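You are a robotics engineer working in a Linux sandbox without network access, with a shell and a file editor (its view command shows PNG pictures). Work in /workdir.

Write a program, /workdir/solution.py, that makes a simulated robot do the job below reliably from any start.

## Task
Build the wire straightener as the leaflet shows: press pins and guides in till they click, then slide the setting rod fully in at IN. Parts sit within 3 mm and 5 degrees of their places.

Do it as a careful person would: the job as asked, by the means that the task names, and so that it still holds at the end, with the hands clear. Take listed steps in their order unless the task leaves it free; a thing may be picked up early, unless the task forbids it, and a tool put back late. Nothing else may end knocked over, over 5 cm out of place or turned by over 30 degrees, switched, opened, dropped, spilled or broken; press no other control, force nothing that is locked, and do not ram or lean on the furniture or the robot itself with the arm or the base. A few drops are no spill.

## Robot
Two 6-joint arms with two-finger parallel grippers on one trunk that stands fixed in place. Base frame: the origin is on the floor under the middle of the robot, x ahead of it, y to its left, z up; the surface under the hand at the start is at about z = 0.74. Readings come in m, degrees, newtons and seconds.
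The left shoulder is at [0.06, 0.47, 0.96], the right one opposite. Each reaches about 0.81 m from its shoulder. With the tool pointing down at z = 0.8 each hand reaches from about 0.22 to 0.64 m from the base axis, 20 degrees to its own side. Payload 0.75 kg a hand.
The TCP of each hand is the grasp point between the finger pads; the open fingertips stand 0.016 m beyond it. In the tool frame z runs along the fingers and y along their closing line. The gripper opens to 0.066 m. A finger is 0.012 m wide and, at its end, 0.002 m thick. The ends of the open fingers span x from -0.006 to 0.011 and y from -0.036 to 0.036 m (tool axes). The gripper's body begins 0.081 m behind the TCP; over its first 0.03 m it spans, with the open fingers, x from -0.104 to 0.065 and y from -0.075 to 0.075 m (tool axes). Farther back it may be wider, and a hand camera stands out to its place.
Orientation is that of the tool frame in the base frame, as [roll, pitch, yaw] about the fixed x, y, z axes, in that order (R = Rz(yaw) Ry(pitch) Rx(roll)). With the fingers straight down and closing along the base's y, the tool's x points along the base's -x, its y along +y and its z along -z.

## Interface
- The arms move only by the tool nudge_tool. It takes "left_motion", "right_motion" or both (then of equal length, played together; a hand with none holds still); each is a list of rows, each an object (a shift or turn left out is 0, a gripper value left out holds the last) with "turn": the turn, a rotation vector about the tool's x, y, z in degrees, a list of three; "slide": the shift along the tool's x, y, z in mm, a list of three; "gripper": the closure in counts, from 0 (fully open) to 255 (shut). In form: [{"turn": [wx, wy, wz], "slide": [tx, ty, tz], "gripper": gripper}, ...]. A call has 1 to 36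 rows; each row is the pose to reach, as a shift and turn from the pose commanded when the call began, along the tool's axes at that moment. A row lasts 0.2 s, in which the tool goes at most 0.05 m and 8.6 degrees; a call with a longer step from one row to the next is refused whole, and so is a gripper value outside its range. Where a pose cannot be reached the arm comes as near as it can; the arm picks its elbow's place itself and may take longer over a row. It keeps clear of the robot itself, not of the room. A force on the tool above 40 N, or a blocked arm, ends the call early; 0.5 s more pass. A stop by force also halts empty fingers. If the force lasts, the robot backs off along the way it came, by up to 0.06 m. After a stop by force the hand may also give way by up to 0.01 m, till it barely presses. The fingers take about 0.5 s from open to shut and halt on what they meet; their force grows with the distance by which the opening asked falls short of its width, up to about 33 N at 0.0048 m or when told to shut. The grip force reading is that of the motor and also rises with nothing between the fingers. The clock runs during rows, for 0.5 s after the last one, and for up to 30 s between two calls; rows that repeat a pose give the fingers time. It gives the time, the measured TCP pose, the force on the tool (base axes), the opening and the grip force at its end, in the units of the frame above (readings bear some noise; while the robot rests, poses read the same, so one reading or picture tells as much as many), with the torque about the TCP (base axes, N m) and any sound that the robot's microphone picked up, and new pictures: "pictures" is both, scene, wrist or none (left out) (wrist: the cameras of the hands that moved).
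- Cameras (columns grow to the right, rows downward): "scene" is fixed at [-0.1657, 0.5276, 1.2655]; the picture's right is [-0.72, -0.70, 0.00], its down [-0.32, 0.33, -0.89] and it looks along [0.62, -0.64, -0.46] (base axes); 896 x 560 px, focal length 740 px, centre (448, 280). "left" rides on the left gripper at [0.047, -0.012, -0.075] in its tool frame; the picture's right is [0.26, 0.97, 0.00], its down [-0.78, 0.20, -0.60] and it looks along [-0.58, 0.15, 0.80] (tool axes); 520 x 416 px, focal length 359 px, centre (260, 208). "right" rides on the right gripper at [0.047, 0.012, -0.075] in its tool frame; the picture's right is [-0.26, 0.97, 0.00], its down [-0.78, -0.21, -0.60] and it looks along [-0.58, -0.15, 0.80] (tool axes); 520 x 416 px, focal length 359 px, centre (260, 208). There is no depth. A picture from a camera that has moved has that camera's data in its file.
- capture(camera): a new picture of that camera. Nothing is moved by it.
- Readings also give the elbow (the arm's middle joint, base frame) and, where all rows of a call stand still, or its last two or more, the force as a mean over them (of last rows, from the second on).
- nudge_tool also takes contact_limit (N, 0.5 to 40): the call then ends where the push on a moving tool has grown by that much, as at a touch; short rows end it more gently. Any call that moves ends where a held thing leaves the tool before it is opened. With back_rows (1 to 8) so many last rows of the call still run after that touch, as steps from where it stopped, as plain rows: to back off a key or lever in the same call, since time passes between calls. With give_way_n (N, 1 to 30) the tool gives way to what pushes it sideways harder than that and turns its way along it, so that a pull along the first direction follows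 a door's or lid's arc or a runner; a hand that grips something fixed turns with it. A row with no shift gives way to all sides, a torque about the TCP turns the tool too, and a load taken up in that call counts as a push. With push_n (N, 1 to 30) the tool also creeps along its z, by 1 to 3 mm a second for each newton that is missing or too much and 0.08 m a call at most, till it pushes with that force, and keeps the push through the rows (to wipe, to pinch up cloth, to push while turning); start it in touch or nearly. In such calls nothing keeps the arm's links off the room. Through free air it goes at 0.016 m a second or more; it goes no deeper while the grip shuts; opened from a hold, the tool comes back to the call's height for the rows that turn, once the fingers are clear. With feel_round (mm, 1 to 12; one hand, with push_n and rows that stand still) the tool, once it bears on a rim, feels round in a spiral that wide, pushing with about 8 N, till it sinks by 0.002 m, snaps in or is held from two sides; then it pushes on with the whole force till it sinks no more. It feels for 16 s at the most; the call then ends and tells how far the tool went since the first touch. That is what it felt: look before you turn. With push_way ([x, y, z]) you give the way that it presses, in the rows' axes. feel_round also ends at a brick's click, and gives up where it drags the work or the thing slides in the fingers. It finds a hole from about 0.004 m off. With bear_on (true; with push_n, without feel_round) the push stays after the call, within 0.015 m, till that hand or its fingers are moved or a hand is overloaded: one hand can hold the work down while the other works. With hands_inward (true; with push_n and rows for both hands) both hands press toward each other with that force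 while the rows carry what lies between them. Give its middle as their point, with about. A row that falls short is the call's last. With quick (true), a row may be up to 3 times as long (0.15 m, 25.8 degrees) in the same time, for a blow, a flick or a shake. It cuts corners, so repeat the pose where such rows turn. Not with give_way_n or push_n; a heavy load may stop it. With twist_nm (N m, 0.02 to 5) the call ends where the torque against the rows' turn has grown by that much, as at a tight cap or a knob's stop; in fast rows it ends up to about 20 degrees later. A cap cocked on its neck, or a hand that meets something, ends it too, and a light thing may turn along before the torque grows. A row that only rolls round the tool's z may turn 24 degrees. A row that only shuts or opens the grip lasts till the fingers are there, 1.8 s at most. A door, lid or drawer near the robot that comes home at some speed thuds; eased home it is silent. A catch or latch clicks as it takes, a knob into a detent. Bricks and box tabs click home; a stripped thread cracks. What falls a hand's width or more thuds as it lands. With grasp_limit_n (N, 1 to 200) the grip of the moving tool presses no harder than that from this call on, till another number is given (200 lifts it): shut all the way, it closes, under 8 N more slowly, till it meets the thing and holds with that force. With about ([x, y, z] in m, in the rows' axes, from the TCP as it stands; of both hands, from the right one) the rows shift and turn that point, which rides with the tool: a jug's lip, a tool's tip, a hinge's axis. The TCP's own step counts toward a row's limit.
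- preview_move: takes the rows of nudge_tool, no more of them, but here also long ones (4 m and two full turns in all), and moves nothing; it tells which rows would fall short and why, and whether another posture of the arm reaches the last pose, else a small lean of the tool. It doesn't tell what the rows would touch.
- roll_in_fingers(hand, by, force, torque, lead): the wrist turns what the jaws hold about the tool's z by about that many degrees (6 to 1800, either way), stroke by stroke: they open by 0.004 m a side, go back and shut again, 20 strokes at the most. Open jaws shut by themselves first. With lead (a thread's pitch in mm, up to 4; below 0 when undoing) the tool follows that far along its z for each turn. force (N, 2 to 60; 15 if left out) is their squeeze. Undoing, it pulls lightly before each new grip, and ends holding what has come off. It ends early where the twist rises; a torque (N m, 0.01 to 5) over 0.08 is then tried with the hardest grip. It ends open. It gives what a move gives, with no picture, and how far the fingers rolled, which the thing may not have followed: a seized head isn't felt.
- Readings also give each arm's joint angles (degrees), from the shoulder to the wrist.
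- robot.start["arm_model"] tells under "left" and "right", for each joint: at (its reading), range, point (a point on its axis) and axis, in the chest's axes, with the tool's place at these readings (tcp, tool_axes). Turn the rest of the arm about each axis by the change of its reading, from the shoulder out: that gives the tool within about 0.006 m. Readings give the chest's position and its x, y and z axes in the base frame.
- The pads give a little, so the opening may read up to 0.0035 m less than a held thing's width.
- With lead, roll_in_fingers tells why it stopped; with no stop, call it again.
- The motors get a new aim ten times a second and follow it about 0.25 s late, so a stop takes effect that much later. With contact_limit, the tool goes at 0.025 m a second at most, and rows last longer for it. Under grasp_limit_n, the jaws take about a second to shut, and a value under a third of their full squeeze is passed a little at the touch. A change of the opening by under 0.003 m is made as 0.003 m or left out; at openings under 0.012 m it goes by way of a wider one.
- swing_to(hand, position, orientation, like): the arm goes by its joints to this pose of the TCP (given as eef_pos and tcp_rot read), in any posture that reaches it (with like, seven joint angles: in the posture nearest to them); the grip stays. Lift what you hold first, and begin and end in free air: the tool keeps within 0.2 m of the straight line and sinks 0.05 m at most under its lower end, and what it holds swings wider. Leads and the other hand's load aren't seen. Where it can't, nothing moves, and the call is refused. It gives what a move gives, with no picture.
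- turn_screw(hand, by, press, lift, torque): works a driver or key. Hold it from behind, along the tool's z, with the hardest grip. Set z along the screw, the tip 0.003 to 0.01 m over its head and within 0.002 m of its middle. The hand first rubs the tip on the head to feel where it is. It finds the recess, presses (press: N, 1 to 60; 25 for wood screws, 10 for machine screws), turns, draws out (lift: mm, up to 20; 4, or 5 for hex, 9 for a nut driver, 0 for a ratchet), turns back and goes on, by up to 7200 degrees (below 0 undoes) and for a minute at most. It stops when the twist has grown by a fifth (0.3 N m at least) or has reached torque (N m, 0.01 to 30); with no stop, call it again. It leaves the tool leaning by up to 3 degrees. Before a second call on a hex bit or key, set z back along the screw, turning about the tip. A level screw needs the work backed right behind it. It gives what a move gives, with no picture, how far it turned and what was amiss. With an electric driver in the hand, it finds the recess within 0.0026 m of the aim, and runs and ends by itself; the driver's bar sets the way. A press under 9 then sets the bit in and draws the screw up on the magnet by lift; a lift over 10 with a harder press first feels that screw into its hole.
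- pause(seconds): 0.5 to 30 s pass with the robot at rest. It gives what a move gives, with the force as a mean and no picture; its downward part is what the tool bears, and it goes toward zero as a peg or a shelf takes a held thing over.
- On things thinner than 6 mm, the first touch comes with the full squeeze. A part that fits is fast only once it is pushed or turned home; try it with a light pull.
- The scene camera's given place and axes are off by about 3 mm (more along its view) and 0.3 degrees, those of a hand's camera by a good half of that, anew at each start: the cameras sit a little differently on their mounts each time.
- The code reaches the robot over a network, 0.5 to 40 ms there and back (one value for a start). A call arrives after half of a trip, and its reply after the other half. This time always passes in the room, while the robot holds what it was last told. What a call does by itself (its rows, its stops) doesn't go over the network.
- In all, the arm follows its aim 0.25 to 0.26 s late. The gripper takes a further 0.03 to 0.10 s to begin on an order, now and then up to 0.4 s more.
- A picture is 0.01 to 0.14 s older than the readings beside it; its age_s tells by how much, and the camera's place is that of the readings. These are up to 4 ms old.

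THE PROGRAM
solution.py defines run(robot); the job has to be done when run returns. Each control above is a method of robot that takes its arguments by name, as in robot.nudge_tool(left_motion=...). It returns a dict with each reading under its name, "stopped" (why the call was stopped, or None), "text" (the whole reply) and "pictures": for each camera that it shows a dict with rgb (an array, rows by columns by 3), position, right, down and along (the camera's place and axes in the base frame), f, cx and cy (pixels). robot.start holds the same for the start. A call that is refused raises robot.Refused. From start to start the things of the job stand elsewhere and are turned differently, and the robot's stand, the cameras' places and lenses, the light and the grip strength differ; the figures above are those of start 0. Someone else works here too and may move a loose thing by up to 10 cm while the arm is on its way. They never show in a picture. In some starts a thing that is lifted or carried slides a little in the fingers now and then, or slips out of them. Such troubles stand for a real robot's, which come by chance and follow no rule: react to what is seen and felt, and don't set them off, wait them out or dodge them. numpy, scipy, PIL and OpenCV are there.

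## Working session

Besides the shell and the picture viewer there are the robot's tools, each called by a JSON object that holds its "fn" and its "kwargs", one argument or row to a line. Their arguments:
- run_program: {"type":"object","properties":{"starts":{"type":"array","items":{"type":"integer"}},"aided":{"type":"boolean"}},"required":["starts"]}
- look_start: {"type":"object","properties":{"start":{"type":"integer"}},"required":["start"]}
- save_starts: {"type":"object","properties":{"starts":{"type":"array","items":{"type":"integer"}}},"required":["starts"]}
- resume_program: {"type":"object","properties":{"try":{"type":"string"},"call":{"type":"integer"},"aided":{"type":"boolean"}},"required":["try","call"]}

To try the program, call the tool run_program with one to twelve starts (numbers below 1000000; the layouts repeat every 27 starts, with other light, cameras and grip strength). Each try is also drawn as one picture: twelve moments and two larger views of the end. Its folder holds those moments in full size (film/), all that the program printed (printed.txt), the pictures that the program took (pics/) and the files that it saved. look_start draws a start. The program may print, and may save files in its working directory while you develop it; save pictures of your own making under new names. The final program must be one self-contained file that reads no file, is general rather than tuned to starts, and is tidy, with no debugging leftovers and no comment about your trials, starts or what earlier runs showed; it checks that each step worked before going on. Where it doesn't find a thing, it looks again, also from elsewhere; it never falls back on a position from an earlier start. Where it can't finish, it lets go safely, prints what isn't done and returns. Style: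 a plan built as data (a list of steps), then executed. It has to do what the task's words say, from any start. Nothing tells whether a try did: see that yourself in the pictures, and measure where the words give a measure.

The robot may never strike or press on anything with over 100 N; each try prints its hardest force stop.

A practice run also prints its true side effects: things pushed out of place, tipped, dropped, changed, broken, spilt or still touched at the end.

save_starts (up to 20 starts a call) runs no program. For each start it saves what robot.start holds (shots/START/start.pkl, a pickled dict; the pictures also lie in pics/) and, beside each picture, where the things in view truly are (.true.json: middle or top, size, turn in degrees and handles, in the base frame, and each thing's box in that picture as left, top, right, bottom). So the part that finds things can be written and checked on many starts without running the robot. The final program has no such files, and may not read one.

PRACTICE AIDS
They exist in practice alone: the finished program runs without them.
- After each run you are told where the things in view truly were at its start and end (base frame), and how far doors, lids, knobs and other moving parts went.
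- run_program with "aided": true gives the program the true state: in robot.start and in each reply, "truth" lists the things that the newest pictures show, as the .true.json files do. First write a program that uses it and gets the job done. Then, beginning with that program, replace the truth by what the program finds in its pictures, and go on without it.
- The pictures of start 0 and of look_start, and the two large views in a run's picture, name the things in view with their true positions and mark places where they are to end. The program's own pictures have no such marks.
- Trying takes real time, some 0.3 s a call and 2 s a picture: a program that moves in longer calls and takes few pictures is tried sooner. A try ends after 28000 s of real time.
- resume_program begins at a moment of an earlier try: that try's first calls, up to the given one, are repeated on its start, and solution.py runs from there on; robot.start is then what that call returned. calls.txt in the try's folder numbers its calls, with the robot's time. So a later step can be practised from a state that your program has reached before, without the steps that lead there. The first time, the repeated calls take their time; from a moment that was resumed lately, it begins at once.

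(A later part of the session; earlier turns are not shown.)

```bash
cd /workdir; cat src/c_view.py src/e_models.py
```

```text
# ------------------------------------------------------------------ pictures

# Colours against that of the bench: warmth, greenness and the spreads of both.
PAINTS = {"bench": (0.0, 0.0, 0.06, 0.014), "blue": (-0.62, -0.048, 0.11, 0.016),
          "orange": (0.75, -0.14, 0.28, 0.026), "bronze": (0.5, -0.075, 0.25, 0.03),
          "brass": (0.35, 0.05, 0.25, 0.026), "plain": (-0.27, -0.02, 0.12, 0.02),
          "red": (1.0, -0.6, 0.4, 0.2)}
PAINT_NUMBERS = {paint: number for number, paint in enumerate(PAINTS, 1)}


def sample(image, pixels):
    """Bilinear samples of an image; zero outside it."""
    count = pixels.size // 2
    flat = np.zeros((count + 1024 - count % 1024, 2), np.float32)
    flat[:count] = pixels.reshape(-1, 2)
    values = cv2.remap(image, flat.reshape(-1, 1024, 2), None, cv2.INTER_LINEAR)
    return values.reshape(len(flat), -1)[:count].reshape(pixels.shape[:-1] + image.shape[2:])


def blur(image, sigma):
    return cv2.GaussianBlur(image, (0, 0), sigma)


def grain(tones):
    """Edges as vectors at twice their angle, about one long whatever their contrast."""
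    logs = cv2.log(tones + 20.0)
    across, down = (cv2.Sobel(logs, -1, *order, scale=0.125) for order in ((1, 0), (0, 1)))
    xx, yy, xy = (cv2.transform(a * b, np.ones((1, 3))) for a, b in
                  ((across, across), (down, down), (across, down)))
    scale = 0.5 * (xx + yy) + 0.5 * cv2.dilate(xx + yy, np.ones((3, 3), np.uint8)) + 0.03 ** 2
    return cv2.merge([(xx - yy) / scale, 2 * xy / scale])


class View:
    """One picture with its camera and with what stood in its way."""

    def __init__(self, picture, pose, arm=None):
        self.rgb = np.ascontiguousarray(picture["rgb"])
        self.focal = float(picture["f"])
        self.centre = np.array([picture["cx"], picture["cy"]]) - 0.5
        self.size = np.array(self.rgb.shape[1::-1])
        self.pose = pose
        self.arm = arm
        self.joints = None if arm is None else arm.joints.copy()
        self.blockers = []
        self.tint = np.zeros(2)

    @property
    def eye(self):
        return place_of(self.pose)

    def project(self, points, pose=None):
        local = carry(invert(self.pose if pose is None else pose), points)
        return local[..., :2] / np.maximum(local[..., 2:], 1.0) * self.focal + self.centre

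    def shows(self, points, others=(), border=3):
        """Which points lie in the picture with nothing in front of them."""
        pixels = self.project(points)
        seen = ((pixels > border) & (pixels < self.size - 1 - border)).all(-1)
        if not seen.any():
            return seen
        middle = points[seen].mean(0)
        extent = length(points[seen] - middle).max()
        ray = self.eye - middle
        for solids, grow in ((self.blockers, 0.7), (others, -0.3)):
            for solid in solids:
                along = np.clip((solid.centre - middle) @ ray / (ray @ ray), 0, 1)
                if length(solid.centre - middle - along * ray) < solid.radius + extent + 1:
                    seen[seen] = ~solid.hides(self.eye, points[seen], grow)
        return seen

    def normals(self, points, tangents, pose=None):
        """Pixels of edge points and the directions across the edge there."""
        pixels = self.project(points, pose)
        along = unit(self.project(points + 0.1 * tangents, pose) - pixels)
        return pixels, np.stack([along[..., 1], -along[..., 0]], -1)

    @cached_property
    def marks(self):
        """How much each pixel looks like a thin white line on blue."""
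        smooth = blur(self.rgb.astype(np.float32), 0.8)
        ground = cv2.morphologyEx(smooth, cv2.MORPH_OPEN, np.ones((7, 7), np.uint8))
        blue = (ground[..., 2] + 5) > 1.15 * (ground[..., 0] + 5)
        return np.minimum(np.log((smooth[..., 0] + 8) / (ground[..., 0] + 8)), 0.8) * blue

    @cached_property
    def tones(self):
        return blur(self.rgb.astype(np.float32), 0.7)

    @cached_property
    def hues(self):
        """Warmth and greenness at half size."""
        red, green, blue = cv2.split(cv2.log(cv2.pyrDown(self.rgb.astype(np.float32)) + 6.0))
        return cv2.merge([red - blue, green - 0.6 * red - 0.4 * blue])

    @cached_property
    def paints(self):
        """The number of the likeliest paint at half size; zero where the robot is in the way."""
        table = np.array(list(PAINTS.values()), np.float32)
        misfit = ((self.hues - self.tint.astype(np.float32))[:, :, None] - table[:, :2]) / table[:, 2:]
        paints = 1 + (3 * np.log1p((misfit ** 2).sum(-1) / 4) + np.log(table[:, 2:].prod(-1))).argmin(-1)
        rows, columns = np.mgrid[4:self.size[1]:8, 4:self.size[0]:8]
        rays = np.stack([columns - self.centre[0], rows - self.centre[1], 0 * rows + self.focal], -1)
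        ends = carry(self.pose, 1000.0 * unit(rays.reshape(-1, 3)))
        hidden = np.any([solid.hides(self.eye, ends, 1.0) for solid in self.blockers], 0)
        hidden = cv2.resize(hidden.reshape(rows.shape).astype(np.uint8), paints.shape[::-1])
        return (paints * (hidden == 0)).astype(np.uint8)

    def paint_at(self, points):
        return sample(self.paints, np.rint(self.project(points) / 2))

    @cached_property
    def grains(self):
        """The picture's edges at full, half and quarter size."""
        half = cv2.pyrDown(self.tones)
        return [grain(blur(self.tones, 0.6)), grain(half), grain(cv2.pyrDown(half))]

    def agreement(self, pixels, normals, slack=0.0):
        """How well the picture's edges run across these normals, within `slack` pixels or so."""
        level = int(slack > 2.0) + int(slack > 4.0)
        seen, wanted = sample(self.grains[level], pixels / 2 ** level), doubled(normals)
        return seen[..., 0] * wanted[..., 0] + seen[..., 1] * wanted[..., 1]

    def edge_search(self, pixels, normals, reach):
        """Offsets to the clearest edge near each pixel, and how well it runs as expected."""
        offsets = np.arange(-reach - 0.5, reach + 0.6, 0.5)
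        places = pixels[:, None] + offsets[:, None] * normals[:, None]
        tones = sample(self.tones, places + 0.5 * normals[:, None]) - sample(self.tones, places - 0.5 * normals[:, None])
        offset, height = crest(length(tones), offsets, np.exp(-0.8 * (offsets / reach) ** 2))
        return offset, (height > 0) * self.agreement(pixels + offset[:, None] * normals, normals)

    def forget(self):
        """Frees the images derived from the picture."""
        for name in ("marks", "tones", "grains", "hues", "paints"):
            self.__dict__.pop(name, None)


class Plan:
    """A level grid over the bench, with a border so that patterns may reach past its ends."""

    def __init__(self, xs, ys, step, border):
        self.step, self.border = step, int(border / step) + 1
        margin = self.border * step
        self.xs, self.ys = (np.arange(low - margin, high + margin, step) for low, high in (xs, ys))

    def points(self, z):
        return lattice(self.xs, self.ys, [z]).reshape(len(self.xs), len(self.ys), 3)

    def match(self, image, pattern, yaws, weights=None):
        """The best mean that a flat pattern of points collects from an image, and its (x, y, yaw)."""
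        weights = np.ones(len(pattern)) if weights is None else weights
        rows, columns = np.array(image.shape) - 2 * self.border
        best = (-np.inf, None)
        for yaw in yaws:
            cells = np.rint(carry(turn(Z, yaw), pattern[:, :3])[:, :2] / self.step).astype(int)
            total = np.zeros((rows, columns), np.float32)
            for (i, j), weight in zip(cells + self.border, weights / len(pattern)):
                cv2.scaleAdd(image[i:i + rows, j:j + columns], weight, total, total)
            i, j = np.unravel_index(total.argmax(), total.shape)
            if total[i, j] > best[0]:
                best = (total[i, j], (self.xs[i + self.border], self.ys[j + self.border], yaw))
        return best


def doubled(directions):
    """Unit vectors at twice the angle, which are the same for opposite directions."""
    x, y = directions[..., 0], directions[..., 1]
    return np.stack([x * x - y * y, 2 * x * y], -1)


def crest(profiles, offsets, liking=None):
    """Place and height of the highest crest in each profile; height zero where there is none."""
    inner = profiles[:, 1:-1]
    crests = np.where((inner >= profiles[:, :-2]) & (inner > profiles[:, 2:]), inner, 0.0)
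    best = (crests if liking is None else crests * liking[1:-1]).argmax(1)
    rows = np.arange(len(profiles))
    before, top, after = (profiles[rows, best + k] for k in range(3))
    between = 0.5 * (before - after) / np.minimum(before - 2 * top + after, -1e-9)
    return offsets[best + 1] + np.clip(between, -1, 1) * (offsets[1] - offsets[0]), crests[rows, best]


def circle(x, y, z, radius, count):
    """Points and tangents of a level circle."""
    angle = (np.arange(count) + 0.5) * 2 * np.pi / count
    cos, sin, zero = np.cos(angle), np.sin(angle), np.zeros(count)
    return np.stack([x + radius * cos, y + radius * sin, z + zero, -sin, cos, zero], -1)


def line(a, b, count):
    """Points and tangents of a straight edge, clear of its ends."""
    a, b = np.array(a, float), np.array(b, float)
    points = a + (np.arange(count)[:, None] + 0.7) / (count + 0.4) * (b - a)
    return np.hstack([points, np.tile(unit(b - a), (count, 1))])


def rectangle(x, y, z, half_x, half_y, step):
    corners = [(x + i * half_x, y + j * half_y, z) for i, j in ((1, 1), (-1, 1), (-1, -1), (1, -1))]
    return np.vstack([line(a, b, max(2, round(length(np.subtract(a, b)) / step)))
                      for a, b in zip(corners, corners[1:] + corners[:1])])


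def posed(pose, edges):
    """Points and tangents of edges, carried by a pose."""
    return carry(pose, edges[:, :3]), edges[:, 3:6] @ np.swapaxes(pose[..., :3, :3], -1, -2)



# ------------------------------------------------------------------ the things on the bench

def edged(edges, first, second, chamfer=0.0):
    """Edges with the normals of the two faces that meet there and the width of their chamfer."""
    columns = [np.broadcast_to(column, (len(edges), 3)) for column in (first, second)]
    return np.hstack([edges, *columns, np.full((len(edges), 1), chamfer)])


def rim(radius, z, side, end, chamfer=0.0, count=24):
    """A round edge between a wall (facing out: 1, in: -1) and an end (up: 1, down: -1)."""
    edges = circle(0, 0, z, radius, count)
    return edged(edges, side * edges[:, :3] * [1, 1, 0] / radius, end * UP, chamfer)


def drawn(edges, normal=UP):
    """Edges that lie within one face."""
    return edged(edges, normal, normal)


def block(half, step, chamfer=0.0):
    """The twelve edges of a block about the origin."""
    axes, edges = np.eye(3), []
    for k in range(3):
        along, count = axes[k] * (half[k] - chamfer), max(2, round(2 * half[k] / step))
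        for i, j in zip(*combinations((1, -1), (1, -1))):
            first, second = i * axes[k - 1], j * axes[k - 2]
            middle = (first + second) * half
            edges.append(edged(line(middle - along, middle + along, count), first, second, chamfer))
    return np.vstack(edges)


def placed(pose, edges):
    result = edges.copy()
    result[:, :3] = carry(pose, edges[:, :3])
    result[:, 3:12] = (edges[:, 3:12].reshape(-1, 3) @ pose[:3, :3].T).reshape(-1, 9)
    return result


@dataclass(eq=False)
class Model:
    """What a kind of thing looks like and what room it takes."""
    name: str
    solids: list
    edges: np.ndarray
    barrels: tuple = ()   # radius, two heights and point count of each round wall about z
    paints: tuple = ()
    rests: tuple = ()     # ways to lie on a level top: height, tilt, roll, and the yaw that repeats it
    support: float = 0.5  # from which a fit to it counts

    @cached_property
    def shape(self):
        return Shape(np.vstack([solid.corners for solid in self.solids]), self.solids)

    @cached_property
    def core(self):
        """Points just inside the material."""
        return (self.edges[:, :3] - 1.5 * (self.edges[:, 6:9] + self.edges[:, 9:12]))[::3]

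    @cached_property
    def leanings(self):
        """Ways to lean on something, given like the rests."""
        tilts = {"pin": (35, 50, 65, 95, 110, 125, 145), "guide": range(22, 180, 22), "rod": (82, 94, 100)}
        return [(-carry(turn(Y, tilt) @ turn(Z, roll), self.shape.points)[:, Z].min(), tilt, roll, 360)
                for tilt in tilts.get(self.name, (15, 30, 45, 60, 75))
                for roll in ((0, 45, 90, 135) if self.name == "guide" else (0,))]

    def outline(self, eye):
        """Points and tangents of the edges that an eye in the model's frame sees."""
        corners, tangents, first, second = (self.edges[:, k:k + 3] for k in (0, 3, 6, 9))
        chamfer, rays = self.edges[:, 12], unit(eye - corners)
        on_first, on_second = (rays * first).sum(-1), (rays * second).sum(-1)
        on_chamfer = 0.7 * (on_first + on_second)
        single = chamfer * on_chamfer < 0.004 * length(eye - corners)
        middle = np.where((on_first > 0) & (on_second > 0), 0.5, (on_first > 0) == (on_chamfer > 0))
        edges = []
        for share, chosen in ((middle[:, None], single & (np.maximum(on_first, on_second) > 0.12)),
                              (0.0, ~single), (1.0, ~single)):
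            points = corners - chamfer[:, None] * (share * first + (1 - share) * second)
            edges.append(np.hstack([points, tangents, corners])[chosen])
        for radius, low, high, count in self.barrels:
            if length(eye[:2]) > radius + 0.2 * abs(eye[Z]):
                for side in (1, -1):
                    angle = np.arctan2(eye[Y], eye[X]) + side * np.arccos(radius / length(eye[:2]))
                    x, y = radius * np.cos(angle), radius * np.sin(angle)
                    contour = line((x, y, low), (x, y, high), count)
                    edges.append(np.hstack([contour, contour[:, :3]]))
        edges = np.vstack(edges)
        for solid in self.solids:
            edges = edges[~solid.hides(eye, edges[:, 6:], -0.3)]
        return edges[:, :6]


def blocks(name, extents, step):
    """A model made of boxes."""
    edges = [placed(shift(*np.mean(extent, 1)), block(np.diff(extent)[:, 0] / 2, step)) for extent in extents]
    return Model(name, [box(*extent) for extent in extents], np.vstack(edges))


BUSH = Model("bush", [drum(8, (-10, 10))],
             np.vstack([rim(radius, 10 * end, side, end, chamfer, count) for end in (1, -1)
                        for radius, side, chamfer, count in ((8, 1, 0.75, 24), (5.15, -1, 0.7, 16))]),
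             ((8, -9, 9, 8),), ("bronze", "orange"), ((10, 0, 0, 1), (8, 90, 0, 180)), 0.55)
ROLLER = Model("roller", [drum(17, (-7.5, 7.5), 24)],
               np.vstack([rim(radius, 7.5 * end, side, end, chamfer, count) for end in (1, -1)
                          for radius, side, chamfer, count in ((17, 1, 0.45, 36), (8.2, -1, 0.75, 20))]),
               ((17, 4, 7, 2), (17, -7, -4, 2)), ("plain",), ((7.5, 0, 0, 1), (17, 90, 0, 180)), 0.6)
PIN = Model("pin", [drum(11, (10, 20)), drum(5, (-20, 10), 10)],
            np.vstack([rim(10.8, 20, 1, 1, 0.6, 28), rim(10.8, 10, 1, -1, 0.5, 28), rim(5, -20, 1, -1, 1.0, 12)]),
            ((10.8, 10.5, 19, 4), (5, -16, 9, 11)), ("plain",), ((8.8, 79, 0, 360), (8, 0, 0, 1), (20, 180, 0, 1)))
WIRE_HEIGHT = 4.4
GUIDE = Model("guide", [box((-6, 6), (-8.8, 8.8), (-13.2, 13.2))],
              np.vstack([block(np.array([6, 8.8, 13.2]), 2.6)] + [
                  placed(shift(x=6 * side, z=WIRE_HEIGHT) @ turn(Y, 90 * side), drawn(circle(0, 0, 0, 5.3, 24)))
                  for side in (1, -1)]), (), ("brass",),
              ((6, 90, 0, 360), (13.2, 0, 0, 180), (8.8, 90, 90, 360), (13.2, 180, 0, 180)))
ROD_TIP = 193.0
ROD = Model("rod", [drum(6.5, (-15, 15))] + [drum(2, zs, 6) for zs in pairwise(np.linspace(-ROD_TIP, -15, 9))],
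            np.vstack([rim(6.4, 15, 1, 1, 0.8, 20), rim(6.4, -15, 1, -1, 0.8, 20)]),
            ((6.4, -14, 14, 10), (2, -186, -16, 30)), ("red",), ((6.5, 88.5, 0, 360),), 0.45)

ROW = 17.25
HOLES = [(-50.0, ROW), (-25.0, -ROW), (0.0, ROW), (25.0, -ROW), (50.0, ROW)]
SLOTS = (-79.0, 79.0)
BED_TOP = BENCH + 22.0
BED = Model("bed", [box((-90, 90), (-36, 36), (-22, 0))],
            np.vstack([placed(shift(z=-11), block(np.array([90, 36, 11]), 7.0, 0.5))]
                      + [drawn(circle(x, y, 0, 9.0, 20)) for x, y in HOLES]
                      + [drawn(rectangle(x, 0, 0, 7.1, 10.1, 3.5)) for x in SLOTS]), (), ("orange", "bronze"))
TRAYS = [blocks("tray", [((-x, x), (-y, y), (-16, 0))], 10.0) for x, y in TRAY_SIZES]
STAND = blocks("stand", [((-72, 72), (-24, 24), (0, 8)), ((53, 62), (-12, 12), (8, 32)),
                         ((-62, -53), (-12, 12), (8, 32))], 5.0)
STAND.paints = ("blue",)

# The bench from its near left corner, with the next station's tray, parts and leaflet.
STATION = blocks("station", [((50, 350), (-785, -653), (0, 16))], 14.0)
STATION.edges = np.vstack([STATION.edges, drawn(line((0, 0, 0), (420, 0, 0), 30)),
                           drawn(line((0, 0, 0), (0, -700, 0), 45))])
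STATION.solids += [box((0, 900), (-1500, 0), (-200, 0)), box((58, 342), (-1100, -663), (16, 48)),
                   box((295, 350), (-778, -728), (16, 155)), box((385, 600), (-1200, -685), (0, 270))]
LEAFLET = Model("leaflet",
                [Solid([[x, y, z] for y in (-210, 210) for x, z in ((0, 0), (0, 4.5), (146, 262.5), (200, 0))])],
                placed(shift(z=4.5) @ turn(Y, 29.5), drawn(np.vstack(
                    [line((0, -210, 0), (0, 210, 0), 30)]
                    + [line((0, y, 0), (0, y, 150), 20) for y in (-210, 210)]), (-1.0, 0.0, 0.0))))


@dataclass(eq=False)
class Thing:
    model: Model
    pose: np.ndarray

    @property
    def place(self):
        return place_of(self.pose)

    @property
    def solids(self):
        return [solid.at(self.pose) for solid in self.model.solids]


def sighted(model, pose, view, others):
    """The model's edges that a view shows, in the model's frame."""
    edges = model.outline(carry(invert(pose), view.eye[None])[0])
    return edges[view.shows(carry(pose, edges[:, :3]), others)]


def agreement(view, poses, edges, slack):
    """How well the picture's edges run within `slack` mm of a model's, summed for each pose."""
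    scale = view.focal / length(view.eye - place_of(poses[0]))
    return view.agreement(*view.normals(*posed(poses, edges)), slack * scale).sum(-1)


@dataclass
class Fit:
    pose: np.ndarray
    support: float   # the share of the edges in view that were found
    count: int       # how many edge points were in view

    @property
    def merit(self):
        return (self.support - 0.3) * np.sqrt(self.count)


def fit(model, pose, views, spread, others=(), axes=None, draws=0):
    """The pose near a given one at which the model's edges lie on those of the pictures.

    `spread` tells how far the pose may be off, along and about `axes` (the base axes if left out).
    """
    pivot = shift(*place_of(pose))
    if axes is not None:
        pivot[:3, :3] = axes[:3, :3]
    spread = np.maximum(spread, 1e-3)
    known = {}

    def poses(rows):
        return pivot @ twist(rows) @ invert(pivot) @ pose

    def edges_at(x):
        if not known or abs((x - known["at"]) * [1, 1, 1, 0.5, 0.5, 0.5]).max() > 1.5:
            edges = {view: sighted(model, poses(x), view, others) for view in views}
            known.update(at=x, edges={view: seen for view, seen in edges.items() if len(seen) >= 6})
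        return known["edges"]

    def misfit(rows):
        moves = poses(rows)
        return np.concatenate([((view.project(carry(moves, points)) - pixels) * normals).sum(-1)
                               for view, points, pixels, normals in matches], -1)

    starts = np.zeros((1, 6))
    edges = edges_at(starts[0])
    if not edges:
        return Fit(pose, 0.0, 0)
    if draws:
        noise = np.random.default_rng(0).normal(size=(draws, 6))
        noise[0] = 0.0
        for narrowing, kept in ((1.0, 6), (0.35, 4), (0.12, 2)):
            guesses = (starts[:, None] + narrowing * spread * noise[:draws // len(starts)]).reshape(-1, 6)
            scores = sum(agreement(view, poses(guesses), seen[::1 + len(seen) // 50], 0.5 * narrowing * spread[:3].max())
                         for view, seen in edges.items())
            starts = guesses[np.argsort(-scores)[:kept]]
            edges = edges_at(starts[0]) or edges
    best = Fit(pose, 0.0, 0)
    for x in starts:
        for reach in (4.0, 2.5, 1.5):
            edges = edges_at(x)
            matches = []
            for view, seen in edges.items():
                pixels, normals = view.normals(*posed(poses(x), seen))
                offset, clarity = view.edge_search(pixels, normals, reach)
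                found = clarity > 0.25
                matches.append((view, seen[found, :3], (pixels + offset[:, None] * normals)[found], normals[found]))
            if not matches:
                break
            x, _, left = solve(misfit, spread, x, 0.3 + reach / 4, 2)
        else:
            count = sum(map(len, edges.values()))
            support = np.exp(-0.5 * left ** 2).sum() / count
            if support > best.support:
                best = Fit(poses(x), support, count)
    return best
```

```bash
cd /workdir; cat src/d_calib.py src/f_motion.py src/g_survey.py
```

```text
# ------------------------------------------------------------------ calibration

TRAY_TOP = BENCH + 16.0
TRAY_SIZES = ((150.0, 66.0), (124.0, 66.0))
PIN_SOCKETS = [(62.0 * i, 33.0 * j) for i, j in ((0.5, 1), (-0.5, 1), (-1.5, 1), (-0.5, -1), (-1.5, -1))]
TRAY_MARKS = (
    np.vstack([circle(60 * i, 33 * j, 0, 19.23 if (i % 2 == 0) == (j > 0) else 10.18, 24)
               for i in range(-2, 3) for j in (-1, 1)]),
    np.vstack([circle(x, y, 0, 13.2, 24) for x, y in PIN_SOCKETS]
              + [rectangle(62 * i, 33 * j, 0, 11.3, 8.25, 4) for i, j in ((1.5, 1), (0.5, -1))]))


def find_trays(views):
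    """Places (x, y, yaw) of the two kit trays from their marks, or None."""
    plan = Plan((200.0, 750.0), (-560.0, 560.0), 2.5, 170.0)
    plane = plan.points(TRAY_TOP)
    lines = np.max([sample(view.marks, view.project(plane)) for view in views], 0)
    lines = blur(np.minimum(lines, 0.4), 1.0)
    lines -= blur(lines, 3.5)
    matches = [plan.match(lines, marks[::2], np.arange(-40.0, 40.1, 2.0)) for marks in TRAY_MARKS]
    if min(score for score, _ in matches) < 0.015:
        return None
    return np.array([place for _, place in matches])


class Calibration:
    """Fits joint zeros, arm feet, camera mounts and tray places to sightings of the marks."""

    SPREAD = np.concatenate([ERROR_SPREAD, ERROR_SPREAD, [3, 3, 3, 0.3, 0.3, 0.3], [4, 4, 2] * 2])

    def __init__(self, arms, scene_pose, trays):
        self.arms, self.given_scene, self.rough_trays = arms, scene_pose, trays
        self.values = np.zeros(len(self.SPREAD))
        self.covariance = np.diag(self.SPREAD ** 2.0)
        self.sightings = {}

    def tray_poses(self, values=None):
        values = self.values if values is None else values
        places = self.rough_trays + values[..., 42:].reshape(values.shape[:-1] + (2, 3))
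        return flat_pose(places[..., 0], places[..., 1], TRAY_TOP, places[..., 2])

    def scene_pose(self, values=None):
        return self.given_scene @ twist((self.values if values is None else values)[..., 36:42])

    def camera(self, view, values):
        if view.arm is None:
            return self.scene_pose(values)
        first = 18 * self.arms.index(view.arm)
        return view.arm.camera(view.joints, values[..., first:first + 18])

    def mark_points(self, values):
        trays = self.tray_poses(values)
        pairs = [posed(trays[..., k, :, :], marks) for k, marks in enumerate(TRAY_MARKS)]
        return tuple(np.concatenate(arrays, -2) for arrays in zip(*pairs))

    def sight(self, view, values, reach):
        """The marks found within `reach` pixels of where these values put them."""
        pixels, normals = view.normals(*self.mark_points(values), self.camera(view, values))
        offsets = np.arange(-reach, reach + 0.1, 0.5)
        profiles = sample(view.marks, pixels[:, None] + offsets[:, None] * normals[:, None])
        offset, height = crest(cv2.GaussianBlur(profiles, (7, 1), 1.5), offsets)
        found = height > 0.15
        return found, (pixels + offset[:, None] * normals)[found], normals[found]

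    def misfit(self, sightings, values):
        points = self.mark_points(values)[0]
        return np.concatenate([
            ((view.project(points[..., found, :], self.camera(view, values)) - pixels) * normals).sum(-1)
            for view, (found, pixels, normals) in sightings.items()], -1)

    def add(self, view):
        """Finds the marks in a new picture, within what is still uncertain, and refits."""
        root = 2.0 * np.linalg.cholesky(self.covariance)
        draws = np.random.default_rng(0).normal(size=(1500, len(self.values))) * 0.6
        draws[:300] *= np.linspace(0, 1, 300)[:, None]
        guesses = self.values + draws @ root.T
        points = self.mark_points(self.values)[0][::2]
        scores = sample(blur(view.marks, 3.0), view.project(points, self.camera(view, guesses))).sum(1)
        best, sighting = 40, None
        for draw in draws[np.argsort(-scores)[:4]]:
            for reach in (10, 6, 3, 2.5):
                seen = {view: self.sight(view, self.values + root @ draw, reach)}
                draw, _, misfit = solve(lambda rows: self.misfit(seen, self.values + rows @ root.T),
                                        np.ones(len(draw)), draw, reach / 5, 2)
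            if (abs(misfit) < 0.5).sum() > best:
                best, sighting = (abs(misfit) < 0.5).sum(), seen
                start = self.values + root @ draw
        if sighting is not None:
            self.sightings.update(sighting)
            self.refit(start, 2)
        return sighting is not None

    def refit(self, start, rounds):
        self.values, self.covariance, misfit = solve(
            lambda rows: self.misfit(self.sightings, rows), self.SPREAD, start, 0.5, rounds)
        for k, arm in enumerate(self.arms):
            arm.errors = self.values[18 * k:18 * k + 18]
        return misfit

    def polish(self, views):
        """Sights all pictures anew with the fitted values and gives them their true poses."""
        self.sightings = {view: self.sight(view, self.values, 2.5) for view in views}
        misfit = self.refit(self.values, 4)
        for view in views:
            view.pose = self.camera(view, self.values)
        return np.median(abs(misfit))



# ------------------------------------------------------------------ motion

REST = np.array([0.0, 1.0, 0.35, 0.0, 0.1, 0.0])       # a joint rests this far past its command
DRAG = np.array([0.13, 0.8, 0.35, 0.22, 0.22, 0.25])   # and trails by this much when it moves
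STIFFNESS = np.array([0.75, 4.6, 4.0, 0.175, 0.65, 0.18])  # N m per degree
ROW_SHIFT, ROW_TURN, CALL_ROWS = 48.0, 8.3, 36


def strides(poses):
    """The share of the longest allowed row that each step between poses takes."""
    steps = untwist(invert(poses[:-1]) @ poses[1:])
    return np.maximum(length(steps[:, :3]) / ROW_SHIFT, length(steps[:, 3:]) / ROW_TURN)


def resampled(path, places):
    """Postures at fractional places along a list of postures."""
    return np.stack([np.interp(places, np.arange(len(path)), column) for column in np.transpose(path)], -1)


def densely(path, count=12):
    return resampled(path, np.linspace(0, len(path) - 1, count * (len(path) - 1) + 1))


class Rig:
    """The robot's controls, driven by joint angles with their sag and friction allowed for."""

    def __init__(self, robot):
        self.robot = robot
        self.arms = [Arm(hand, robot.start) for hand in ("left", "right")]
        self.heard = ""
        self.note(robot.start)

    def note(self, reply):
        self.reply = reply
        for arm in self.arms:
            arm.joints = arm.nominal_joints(read_pose(reply, arm.hand))
            arm.opening = 1000.0 * reply[arm.hand + "_gripper_width"]
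        return reply

    def swing(self, arm, q):
        """Goes through free air to a posture, which also makes the command known again."""
        arm.command = q - REST
        pose = arm.nominal(arm.command)
        angles = Rotation.from_matrix(pose[:3, :3]).as_euler("xyz", degrees=True)
        self.note(self.robot.swing_to(
            hand=arm.hand, position=(place_of(pose) / 1000.0).tolist(), orientation=angles.tolist(),
            like=np.insert(arm.command, 2, 0.0).tolist()))

    def play(self, arm, commands, opening=None, picture=False, **options):
        """Sends joint commands, one to a row."""
        for first in range(0, len(commands), CALL_ROWS):
            chunk = commands[first:first + CALL_ROWS]
            steps = untwist(invert(arm.nominal(arm.command)) @ arm.nominal(chunk))
            rows = [{"slide": step[:3].tolist(), "turn": step[3:].tolist()} for step in steps]
            if opening is not None:
                for row in rows:
                    row["gripper"] = int(round(255 * np.clip(1 - opening / OPEN, 0, 1)))
            last = first + CALL_ROWS >= len(commands)
            reply = self.note(self.robot.nudge_tool(
                pictures="wrist" if picture and last else "none", **{arm.hand + "_motion": rows}, **options))
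            arm.command = chunk[-1].copy()
            if reply["stopped"]:
                raise Setback(reply["stopped"])
        return reply

    def steer(self, arm, commands, pace=1.0, rests=0, **options):
        """Plays a way of joint commands, starting and ending gently."""
        way = densely(np.vstack([arm.command, commands]), 8)
        along = np.concatenate([[0], np.cumsum(strides(arm.nominal(way)) + 1e-6)])
        count = int(np.ceil(along[-1] / (0.95 * pace) + 0.8))
        speeds = np.minimum(1.0, 0.6 * np.minimum(np.arange(count) + 1, count - np.arange(count)))
        places = np.interp(np.cumsum(speeds) / speeds.sum() * along[-1], along, np.arange(len(way)))
        return self.play(arm, resampled(way, np.append(places, [len(way)] * rests)), **options)

    def follow(self, arm, path, **options):
        """Moves along a list of postures."""
        way = densely(np.vstack([arm.joints, path]), 4)
        direction = np.clip(np.diff(way, axis=0) * 4 / 0.3, -1, 1)
        return self.steer(arm, way[1:] - REST + DRAG * direction, **options)

    def hold(self, arm, rows=1, **options):
        return self.play(arm, np.tile(arm.command, (rows, 1)), **options)

    def grip(self, arm, opening):
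        """Opens or shuts the fingers and waits for them."""
        if abs(arm.opening - opening) > 1.5:
            self.hold(arm, opening=opening)

    def hand_view(self, arm, reply=None):
        """The picture of a hand's camera, from a reply or taken anew."""
        reply = reply or self.robot.capture(camera=arm.hand)
        return self.framed(View(reply["pictures"][arm.hand], arm.camera(), arm))

    def scene_view(self, pose, reply=None):
        reply = reply or self.robot.capture(camera="scene")
        return self.framed(View(reply["pictures"]["scene"], pose))

    def framed(self, view):
        for arm in self.arms:
            solids = arm.solids()
            view.blockers += solids[:4] if arm is view.arm else solids
        return view


# ------------------------------------------------------------------ ways and viewpoints

CRUISE = BENCH + 50.0
PARKED = np.array([8.0, -8.0, 108.0, 0.0, 80.0, 0.0])


def raised(arm, q, lift):
    """The posture with the tool higher and a little nearer to the shoulder."""
    pose = arm.tool(q)
    inward = unit((arm.shoulder - place_of(pose)) * [1, 1, 0])
    return arm.joints_for(moved(pose, lift * (UP + 0.3 * inward)))


def route(arm, goal, obstacles, opening, load=None):
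    """Postures that lead to the goal through free air, or None."""
    def gaps(postures):
        poses = arm.tool(postures)
        gap = arm.gaps(poses, opening, obstacles)
        return gap if load is None else np.minimum(gap, load.gaps(poses, obstacles))

    first, last = np.minimum(gaps(np.array([arm.joints, goal])), 15.0) - 1.0
    middle = (arm.joints + goal) / 2
    for lift in (0, 25, 60, 100, 150):
        for bent in (False, True):
            ends = [raised(arm, q, lift) for q in (arm.joints, goal)]
            path = np.array([ends[0], *([raised(arm, middle, 1.5 * lift + 30)] if bent else []), ends[1], goal])
            if (arm.leeway(path[:-1]) > -4).all():
                way = densely(np.vstack([arm.joints, path]))
                poses = arm.tool(way)
                travelled = np.concatenate([[0], np.cumsum(strides(poses))]) * ROW_SHIFT
                needed = np.minimum(14.0, np.minimum(first + 0.15 * travelled,
                                                     last + 0.15 * (travelled[-1] - travelled)))
                if (gaps(way) >= needed).all() and arm.can_take(way, -5.0).all():
                    return path if lift or bent else path[-1:]
    return None


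def viewpoints(arm, target, distance, obstacles, elevations=(45, 60, 75)):
    """Postures from which the hand's camera looks at a point."""
    azimuth, elevation, roll = combinations(np.arange(0, 360, 20), elevations, np.arange(0, 360, 20))
    cameras = shift(*target) @ turn(Z, azimuth) @ turn(Y, 90 + elevation) @ turn(Z, roll) @ shift(z=-distance)
    tools = cameras @ invert(arm.lens())
    q = arm.joints_for(tools)
    fine = arm.can_take(q, 4.0)
    fine[fine] = arm.gaps(tools[fine], OPEN, obstacles) > 12.0
    return q[fine]
```

```bash
cd /workdir; cat src/h_find.py src/k_eyes.py; cat dev/build.py dev/mp.py solution.py
```

```text
# ------------------------------------------------------------------ finding things

KIT = {ROD: 1, BUSH: 5, GUIDE: 2, ROLLER: 5, PIN: 5}
LYING, LEANING = (1.5, 1.5, 0.3, 0.7, 0.7, 4), (1.5, 1.5, 1.5, 7, 7, 5)   # spreads about a first guess


def best_views(views, point, others, count):
    """The nearest, steepest views that show a point."""
    probes = point + lattice((-8, 8), (-8, 8), (4,))
    views = sorted(views, key=lambda view: length(view.eye - point) / view.focal / (0.6 + unit(view.eye - point)[Z]))
    return list(islice((view for view in views if view.shows(probes, others).sum() >= 3), count))


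@cache
def sketch(model, direction):
    """Some of a small model's edges as seen from a direction, and how many each stands for."""
    edges = model.outline(250.0 * unit(np.array(direction, float)))
    thinning = 1 + len(edges) // 40
    return edges[::thinning], thinning


def scan(model, poses, offsets, views, slack):
    """How well the model's edges agree with the views at each pose, shifted by each offset."""
    total, count = 0.0, 0
    middle = place_of(poses).mean(0)
    for view in views:
        eyes = carry(invert(poses), view.eye[None])[:, 0]
        sketches = [sketch(model, tuple(direction)) for direction in np.rint(6 * unit(eyes))]
        points, tangents = map(np.vstack, zip(*(posed(pose, edges) for pose, (edges, _) in zip(poses, sketches))))
        pixels, normals = (array.astype(np.float32) for array in view.normals(points, tangents))
        shifts = (view.project(middle + offsets) - view.project(middle[None])).astype(np.float32)
        sizes, weights = np.array([(len(edges), thinning) for edges, thinning in sketches]).T
        scores = view.agreement(pixels + shifts[:, None], normals, slack * view.focal / length(view.eye - middle))
        total += np.add.reduceat(scores, np.cumsum(sizes) - sizes, axis=1) * weights
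        count += sizes * weights
    return ((total - 0.1 * count) / np.sqrt(count)).T


def painted(seen, model):
    """How much the paints seen in several views are a model's; other foreign ones count a little."""
    worth = np.array([0] + [1.0 if paint in model.paints else 0.0 if paint in ("bench", "blue") else 0.25
                            for paint in PAINTS], np.float32)
    return worth[seen].sum(0) / ((seen > 0).sum(0, np.float32) + 1.0)


def square(reach, step):
    steps = np.arange(-(reach // step), reach // step + 1) * step
    return lattice(steps, steps, [0])


class Scene:
    """What stands and lies where."""

    def __init__(self, trays):
        self.trays = [Thing(model, pose) for model, pose in zip(TRAYS, trays)]
        self.middle = place_of(trays).mean(0) * [1, 1, 0] + BENCH * UP
        self.station = self.leaflet = self.stand = self.bed = None
        self.loose = []
        self.fitted = {}   # seat -> the part's pose in the bed's frame

    def things(self):
        known = self.trays + [self.station, self.leaflet, self.stand, self.bed] + self.loose
        return ([thing for thing in known if thing is not None]
                + [Thing(seat.model, self.bed.pose @ pose) for seat, pose in self.fitted.items()])

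    def solids(self, *without):
        return [solid for thing in self.things() if thing not in without for solid in thing.solids]

    def near(self, point, reach, *without):
        return [solid for solid in self.solids(*without) if solid.distance(point) < reach]

    def ground(self, points):
        """The height of the top that a part would lie on at each point."""
        heights = np.full(points.shape[:-1], BENCH)
        for thing in self.trays + [self.stand, self.bed]:
            if thing is not None:
                top = thing.solids[0].corners[:, Z].max()
                over = thing.solids[0].distance(points * [1, 1, 0] + (top - 1) * UP) < 0
                heights[over] = np.maximum(heights[over], top)
        return heights

    def ours(self, points, margin):
        """Which points lie over this station's part of the bench, by a margin."""
        level = points * [1, 1, 0] + BENCH * UP
        x, y, _ = np.moveaxis(carry(invert(self.station.pose), level), -1, 0)
        return ((x > margin) & (x < 500 - margin) & (y < -margin) & (y > -650 + max(margin, 0))
                & (self.leaflet.solids[0].distance(level) > max(margin, 3.0)))

    def find_furniture(self, model, views, offset, reach, yaws):
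        """The bench or the leaflet, which stand somewhere about the trays."""
        poses, offsets = flat_pose(*(self.middle + offset), yaws), square(reach, 5.0)
        others = self.solids()
        scores = np.zeros((len(poses), len(offsets)))
        for view in views:
            edges = sighted(model, poses[len(poses) // 2], view, others)[::2]
            for score, pose in zip(scores, poses):
                points, tangents = posed(pose, edges)
                score += view.agreement(view.project(points + offsets[:, None]),
                                        view.normals(points, tangents)[1], 6.0).sum(-1)
        i, j = np.unravel_index(scores.argmax(), scores.shape)
        found = fit(model, moved(poses[i], offsets[j]), views, (4, 4, 0, 0, 0, 1), others, draws=300)
        return Thing(model, found.pose) if found.support > 0.4 else None

    def find_block(self, model, views, z):
        """The bed or the rod's stand, by its paint and outline."""
        plan = Plan(self.middle[X] + np.array([-170, 170]), self.middle[Y] + np.array([-260, 260]), 4.0, 110.0)
        corners = model.solids[0].corners
        points = plan.points(z + corners[:, Z].max())
        share = painted(np.array([view.paint_at(points) for view in views]), model)
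        for tray in self.trays:
            share[tray.solids[0].distance(points * [1, 1, 0] + (BENCH + 8) * UP) < 4] = 0.0
        half = corners.max(0)
        inside = lattice(np.linspace(-1, 1, 15) * (half[X] - 4), np.linspace(-1, 1, 5) * (half[Y] - 4), [0])
        around = rectangle(0, 0, 0, half[X] + 7, half[Y] + 7, 14)[:, :3]
        weights = np.concatenate([np.ones(len(inside)), -np.ones(len(around))])
        _, (x, y, yaw) = plan.match(share, np.vstack([inside, around]), np.arange(0.0, 180.0, 3.0), weights)
        others = self.near(np.array([x, y, BENCH]), 150.0, self.bed)
        views = best_views(views, np.array([x, y, BED_TOP + 10]), others, 6)
        found = max((fit(model, flat_pose(x, y, z, yaw + turned), views, (4, 4, 0, 0, 0, 2), others, draws=400)
                     for turned in (0, 180)), key=lambda found: found.merit)
        return Thing(model, found.pose) if found.support > 0.4 else None

    def find_rod(self, views):
        """Looks for the rod in the forks of its stand."""
        views = best_views(views, self.stand.place + 30.0 * UP, (), 8)
        found = max((fit(ROD, self.stand.pose @ flat_pose(0, 0, 30, yaw) @ shift(x=96) @ turn(Y, 90), views,
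                         (6, 0.5, 0.3, 0, 0.1, 0.3), self.stand.solids, self.stand.pose, 300) for yaw in (0, 180)),
                    key=lambda found: found.merit)
        handle = painted(np.array([view.paint_at(carry(found.pose, ROD.core)) for view in views]), ROD)
        if found.support > ROD.support and handle.mean() > 0.4:
            self.loose.append(Thing(ROD, found.pose))

    def missing(self, model):
        return KIT[model] - sum(thing.model is model for thing in self.things())


class Search:
    """Finds missing parts in the colours that nothing on the map accounts for."""

    def __init__(self, scene, views, middle, reach):
        self.scene, self.views = scene, views
        plan = Plan(middle[X] + np.array([-1, 1]) * min(reach, 280), middle[Y] + np.array([-reach, reach]), 3.0, 0)
        self.floor = plan.points(0.0)
        self.floor[..., Z] = scene.ground(self.floor)
        self.points = self.floor + np.array([6.0, 15.0, 26.0])[:, None, None, None] * UP
        self.open = scene.ours(self.floor, -5.0)
        self.seen = np.array([view.paint_at(self.points) for view in views])
        for view, seen in zip(views, self.seen):
            foreign = seen > PAINT_NUMBERS["blue"]
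            behind = self.behind(view, self.points[foreign])
            seen[foreign] *= scene.ours(behind, 2.0) & ~scene.bed.solids[0].hides(view.eye, behind, 1.5)
        for thing in scene.things():
            if thing.model in KIT:
                self.account_for(thing)

    @staticmethod
    def behind(view, points):
        """Where the rays through points meet the bench."""
        return view.eye + (points - view.eye) * (BENCH - view.eye[Z]) / (points - view.eye)[:, Z:]

    def account_for(self, thing):
        for solid in thing.solids:
            self.open &= solid.distance(self.floor * [1, 1, 0] + solid.centre[Z] * UP) > 4.0
            near = length(self.floor - solid.centre) < solid.radius + 45.0
            for view, seen in zip(self.views, self.seen):
                foreign = near & (seen > PAINT_NUMBERS["blue"])
                if foreign.any():
                    seen[foreign] *= ~solid.hides(view.eye, self.behind(view, self.points[foreign]), 2.5)

    def promise(self, model):
        """How much each place looks like a kind of part; the bed's top is worth a look last."""
        share = np.max([blur(layer, 1.2) for layer in painted(self.seen, model)], 0)
        return np.where(self.floor[..., Z] == BED_TOP, np.maximum(share, 0.22), share) * self.open

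    def identify(self, models, point, leaning):
        """The kind and pose of a part near a point that best explain the pictures."""
        others = self.scene.near(point, 70.0)
        views, offsets = best_views(self.views, point, others, 5), square(15, 3.0)
        grounds = np.unique(self.scene.ground(point + square(24, 8.0)))
        guesses = []
        for model in models if views else ():
            step = np.degrees(4.0 / max(length(model.shape.points).max(), 15.0))
            for (height, tilt, roll, period), ground in product(model.leanings if leaning else model.rests, grounds):
                yaws = np.linspace(0, period, int(np.ceil(period / step)), endpoint=False)
                poses = flat_pose(point[X], point[Y], ground + height, yaws) @ turn(Y, tilt) @ turn(Z, roll)
                scores = scan(model, poses, offsets, views[:3], 2.0)
                i, j = np.unravel_index(scores.argmax(), scores.shape)
                guesses.append((scores[i, j], model, moved(poses[i], offsets[j])))
        guesses.sort(key=lambda guess: -guess[0])
        best = None, Fit(None, 0.0, 0)
        for score, model, pose in guesses[:3 + leaning]:
            if score > max(0.8 * guesses[0][0], 1.0):
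                found = fit(model, pose, views, LEANING if leaning else LYING, others, draws=120 + 200 * leaning)
                colour = painted(np.array([view.paint_at(carry(found.pose, model.core)) for view in views]), model)
                if found.count > 60 and colour.mean() > 0.2 and found.merit > best[1].merit:
                    best = model, found
        return best

    def adopt(self, model, pose):
        rivals = [solid for thing in self.scene.things() if thing.model in KIT for solid in thing.solids]
        if self.scene.missing(model) > 0 and all(solid.distance(place_of(pose)) > 3.0 for solid in rivals):
            self.scene.loose.append(Thing(model, pose))
            self.account_for(self.scene.loose[-1])
            return True
        return False

    def run(self, patience=25):
        """Puts what it finds on the map, trying the most promising places first."""
        doubtful, promises = [], {}
        while len(doubtful) < patience:
            promises = promises or {model: self.promise(model) for model in KIT if self.scene.missing(model)}
            if not promises:
                break
            promise = np.max(list(promises.values()), 0) * self.open
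            cell = np.unravel_index(promise.argmax(), promise.shape)
            if promise[cell] < 0.2:
                break
            point = self.floor[cell] + 10.0 * UP
            self.open &= length(self.floor - self.floor[cell]) > 14.0
            models = [model for model in promises if promises[model][cell] > 0.6 * promise[cell]]
            model, found = self.identify(models, point, False)
            if promise[cell] > 0.55 and (model is None or found.support < model.support + 0.15):
                other, leaning = self.identify(models, point, True)
                if leaning.support > found.support + 0.07:
                    model, found = other, leaning
            DEBUG.append((model and model.name or '--',point,promise[cell],model and model.name,found))
            if model and found.support > model.support + 0.05 and self.adopt(model, found.pose):
                promises = {}
            else:
                doubtful.append((model, found))
        for model, found in sorted(doubtful, key=lambda pair: -pair[1].merit):
            if model and found.support > model.support:
                self.adopt(model, found.pose)
DEBUG=[]


# ------------------------------------------------------------------ looking about

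SURVEY = ((-110, 250), (10, 270), (130, 240), (140, 110), (130, -10),
          (20, 60), (10, 170), (-110, 120), (-110, -10), (30, -80))   # ahead of and aside from the middle


class Explorer:
    """Moves the arms through free air, and makes and mends the map."""

    def __init__(self, robot):
        self.rig = Rig(robot)
        self.arms = self.rig.arms
        self.scene = self.calibration = None
        self.tints = {}
        self.unmapped = []   # room to keep out of while there is no map

    def other(self, arm):
        return self.arms[arm is self.arms[0]]

    def obstacles(self, arm, *without):
        return (self.unmapped or self.scene.solids(*without)) + self.other(arm).solids()

    def travel(self, arm, goal, load=None, **options):
        """Goes to a posture by a free way, if need be by way of the parking posture."""
        obstacles = self.obstacles(arm)
        path = route(arm, goal, obstacles, arm.opening, load)
        if path is None:
            home = route(arm, PARKED, obstacles, arm.opening, load)
            if home is not None:
                self.rig.follow(arm, home)
                path = route(arm, goal, obstacles, arm.opening, load)
        if path is None:
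            raise Setback("no free way for the %s arm" % arm.hand)
        return self.rig.follow(arm, path, **options)

    def park(self, arm):
        if abs(arm.joints - PARKED).max() > 5.0:
            self.travel(arm, PARKED)

    def look(self, arm, reply=None):
        view = self.rig.hand_view(arm, reply)
        view.tint = self.tints.get(arm, view.tint)
        return view

    def look_at(self, arm, target, distance, earlier=()):
        """A picture of a place, from a posture unlike the earlier ones; None if there is none."""
        q = viewpoints(arm, target, distance, self.obstacles(arm))
        if not len(q):
            return None
        worth = -2.0 * arm.camera(q)[:, Z, Z] - abs(q - arm.joints).max(1) / 120.0
        unlike = [length(q[:, 3:] - view.joints[3:]) for view in earlier if view.arm is arm]
        worth += np.min(unlike + [np.full(len(q), 70.0)], 0) / 60.0
        for goal in q[np.argsort(-worth)[:5]]:
            if route(arm, goal, self.obstacles(arm), OPEN) is not None:
                return self.look(arm, self.travel(arm, goal, picture=True, rests=1))
        return None

    def tour(self, middle):
        """Pictures of the whole bench from both hands."""
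        views = []
        for arm in self.arms:
            self.park(self.other(arm))
            self.rig.grip(arm, OPEN)
            for ahead, aside in SURVEY:
                view = self.look_at(arm, middle + [ahead, -arm.sign * aside, 10.0], 260.0, views)
                views += [view] if view else []
            self.park(arm)
        return views

    def survey(self):
        """Calibrates on the trays and maps the bench."""
        start = self.rig.robot.start
        camera = given_camera(start["pictures"]["scene"])
        views = [self.rig.scene_view(camera, start)] + [self.look(arm, start) for arm in self.arms]
        for aside in (0.0, -25.0, 15.0):
            for arm in self.arms:
                self.rig.swing(arm, PARKED + [aside, 0, 0, 0, 0, 0])
            views.append(self.rig.scene_view(camera))
            trays = find_trays([view for view in views if view.arm is None])
            if trays is not None:
                break
        else:
            raise Setback("the kit trays are not to be seen")
        x, y, _ = middle = np.append(trays[:, :2].mean(0), BENCH)
        self.unmapped = [box((0, 1200), (-1200, 1200), (600, BENCH + 80)),
                         box((x + 190, 1200), (-1200, 1200), (BENCH, 1050)),
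                         box((x - 110, 1200), (-1200, y - 330), (BENCH, BENCH + 150))]
        views += self.tour(middle)
        self.calibration = Calibration(self.arms, camera, trays)
        used = [view for view in views if self.calibration.add(view)]
        if self.calibration.polish(views) > 0.4 or min(
                sum(view.arm is arm for view in used) for arm in self.arms) < 4:
            raise Setback("the cameras could not be calibrated")
        self.scene = Scene(self.calibration.tray_poses())
        self.map_bench(views)
        self.unmapped = []

    def map_bench(self, views):
        scene = self.scene
        bare = scene.middle + lattice(np.arange(-160, 170, 12), np.arange(-110, 111, 12), [0])
        for camera in {view.arm for view in views}:
            hues = np.vstack([sample(view.hues, view.project(bare[view.shows(bare)]) / 2)
                              for view in views if view.arm is camera])
            tint = np.median(hues, 0)
            for _ in range(3):
                tint = np.median(hues[(abs(hues - tint) < [0.15, 0.04]).all(-1)], 0)
            self.tints[camera] = tint
        for view in views:
            view.forget()
            view.tint = self.tints[view.arm]
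        scene.station = scene.find_furniture(STATION, views, (-190, 305, 0), 55, np.arange(-3, 3.1, 1))
        scene.leaflet = scene.find_furniture(LEAFLET, views, (200, 0, 0), 110, np.arange(-9, 9.1, 1.5))
        scene.bed = scene.find_block(BED, views, BED_TOP)
        scene.stand = scene.find_block(STAND, views, BENCH)
        if None in (scene.station, scene.leaflet, scene.bed, scene.stand):
            raise Setback("the bench, the leaflet, the bed or the rod's stand is not to be seen")
        scene.find_rod(views)
        Search(scene, views, scene.middle, 400.0).run()
import glob,sys
def source(skip=()):
    return ''.join(open(f).read() for f in sorted(glob.glob('/workdir/src/*.py')) if not any(s in f for s in skip)).rstrip()+'\n'
if __name__=='__main__':
    open('/workdir/dev/lib.py','w').write(source())
from m1 import *
import lib
MODELS={m.name:m for m in list(KIT)+[STATION,LEAFLET,STAND,BED]}
def scene_of(L):
    sc=Scene(np.array([P for n,P in L if n=='tray']))
    for n,P in L:
        if n in('station','leaflet','stand','bed'): setattr(sc,n,Thing(MODELS[n],P))
        elif n!='tray': sc.loose.append(Thing(MODELS[n],P))
    return sc
def maps():
    out={}
    for f in sorted(glob.glob('/workdir/runs/*/map.pkl')): out.setdefault(int(f.split('start')[1].split('/')[0])%27,f)
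    for s in STARTS: out.setdefault(s,None)
    return dict(sorted(out.items()))
def loadmap(k,views=True,cls=None):
    f=maps()[k] if isinstance(k,int) else k
    if f is None:
        rig,c,V,truth=load(k); e=(cls or Explorer)(rig.robot); e.scene=scene_of(pickle.load(open(f'../dbg/map_{k}.pkl','rb')))
        for a,b in zip(e.arms,rig.arms): a.errors=b.errors; a.joints=PARKED.copy()
        import f1; f1.tint(V,e.scene.middle); return e,V
    d=pickle.load(open(f,'rb')); e=(cls or Explorer)(FakeRobot(d['start'])); e.scene=scene_of(d['things']); V=[]
    for a,er in zip(e.arms,d['errors']): a.errors=er; a.joints=PARKED.copy()
    for i,q,P,png,fo,ce,bl in d['views'] if views else ():
        v=View(dict(rgb=cv2.imdecode(png,1),f=fo,cx=ce[0]+.5,cy=ce[1]+.5),P,None if i is None else e.arms[i]); v.joints=q; v.blockers=[Solid(*b) for b in bl]; v.tint=d['tints'][2 if i is None else i]; V.append(v)
    return e,V
def ov2(view,model,pose,r,s,others=()):
    im=overlay(view,Model('',[],drawn(line((0,0,0),(0,0,.1),1),-UP)),pose,r,s); e=sighted(model,pose,view,others); uv,n=view.normals(*posed(pose,e)); off,cl=view.edge_search(uv,n,1.5); c=view.project(place_of(pose)[None])[0]
    for p,g in zip((uv-c+r)*s,(cl>.25)&(abs(off)<1)): cv2.circle(im,(int(round(p[0])),int(round(p[1]))),1,(0,255,0) if g else (255,0,255),-1)
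    return im
import sys; sys.path.insert(0,'/workdir/dev')
from lib import *
import lib,pickle,time,resource
def run(robot):
    e=Explorer(robot); keep=[]; mb=e.map_bench
    def m(views):
        keep.extend(views); mb(views)
    e.map_bench=m
    try: e.survey()
    finally:
        st={k:v for k,v in robot.start.items() if k!='truth'}
        pickle.dump(dict(start=st,errors=[a.errors for a in e.arms],tints=[e.tints.get(a) for a in e.arms+[None]],things=[(t.model.name,t.pose) for t in e.scene.things()],
          views=[(None if v.arm is None else e.arms.index(v.arm),v.joints,v.pose,cv2.imencode('.png',v.rgb)[1],v.focal,v.centre,[(b.corners,b.planes) for b in v.blockers]) for v in keep]),open('map.pkl','wb'))
    open('log.txt','w').write('%s %s cpu %.0f rss %d\n'%([e.scene.missing(m) for m in KIT],' '.join('%d:%s%.2f'%(sh*10,k[:2],f.support) for k,p,sh,m,f in lib.DEBUG),time.process_time(),resource.getrusage(0).ru_maxrss/1000))
```

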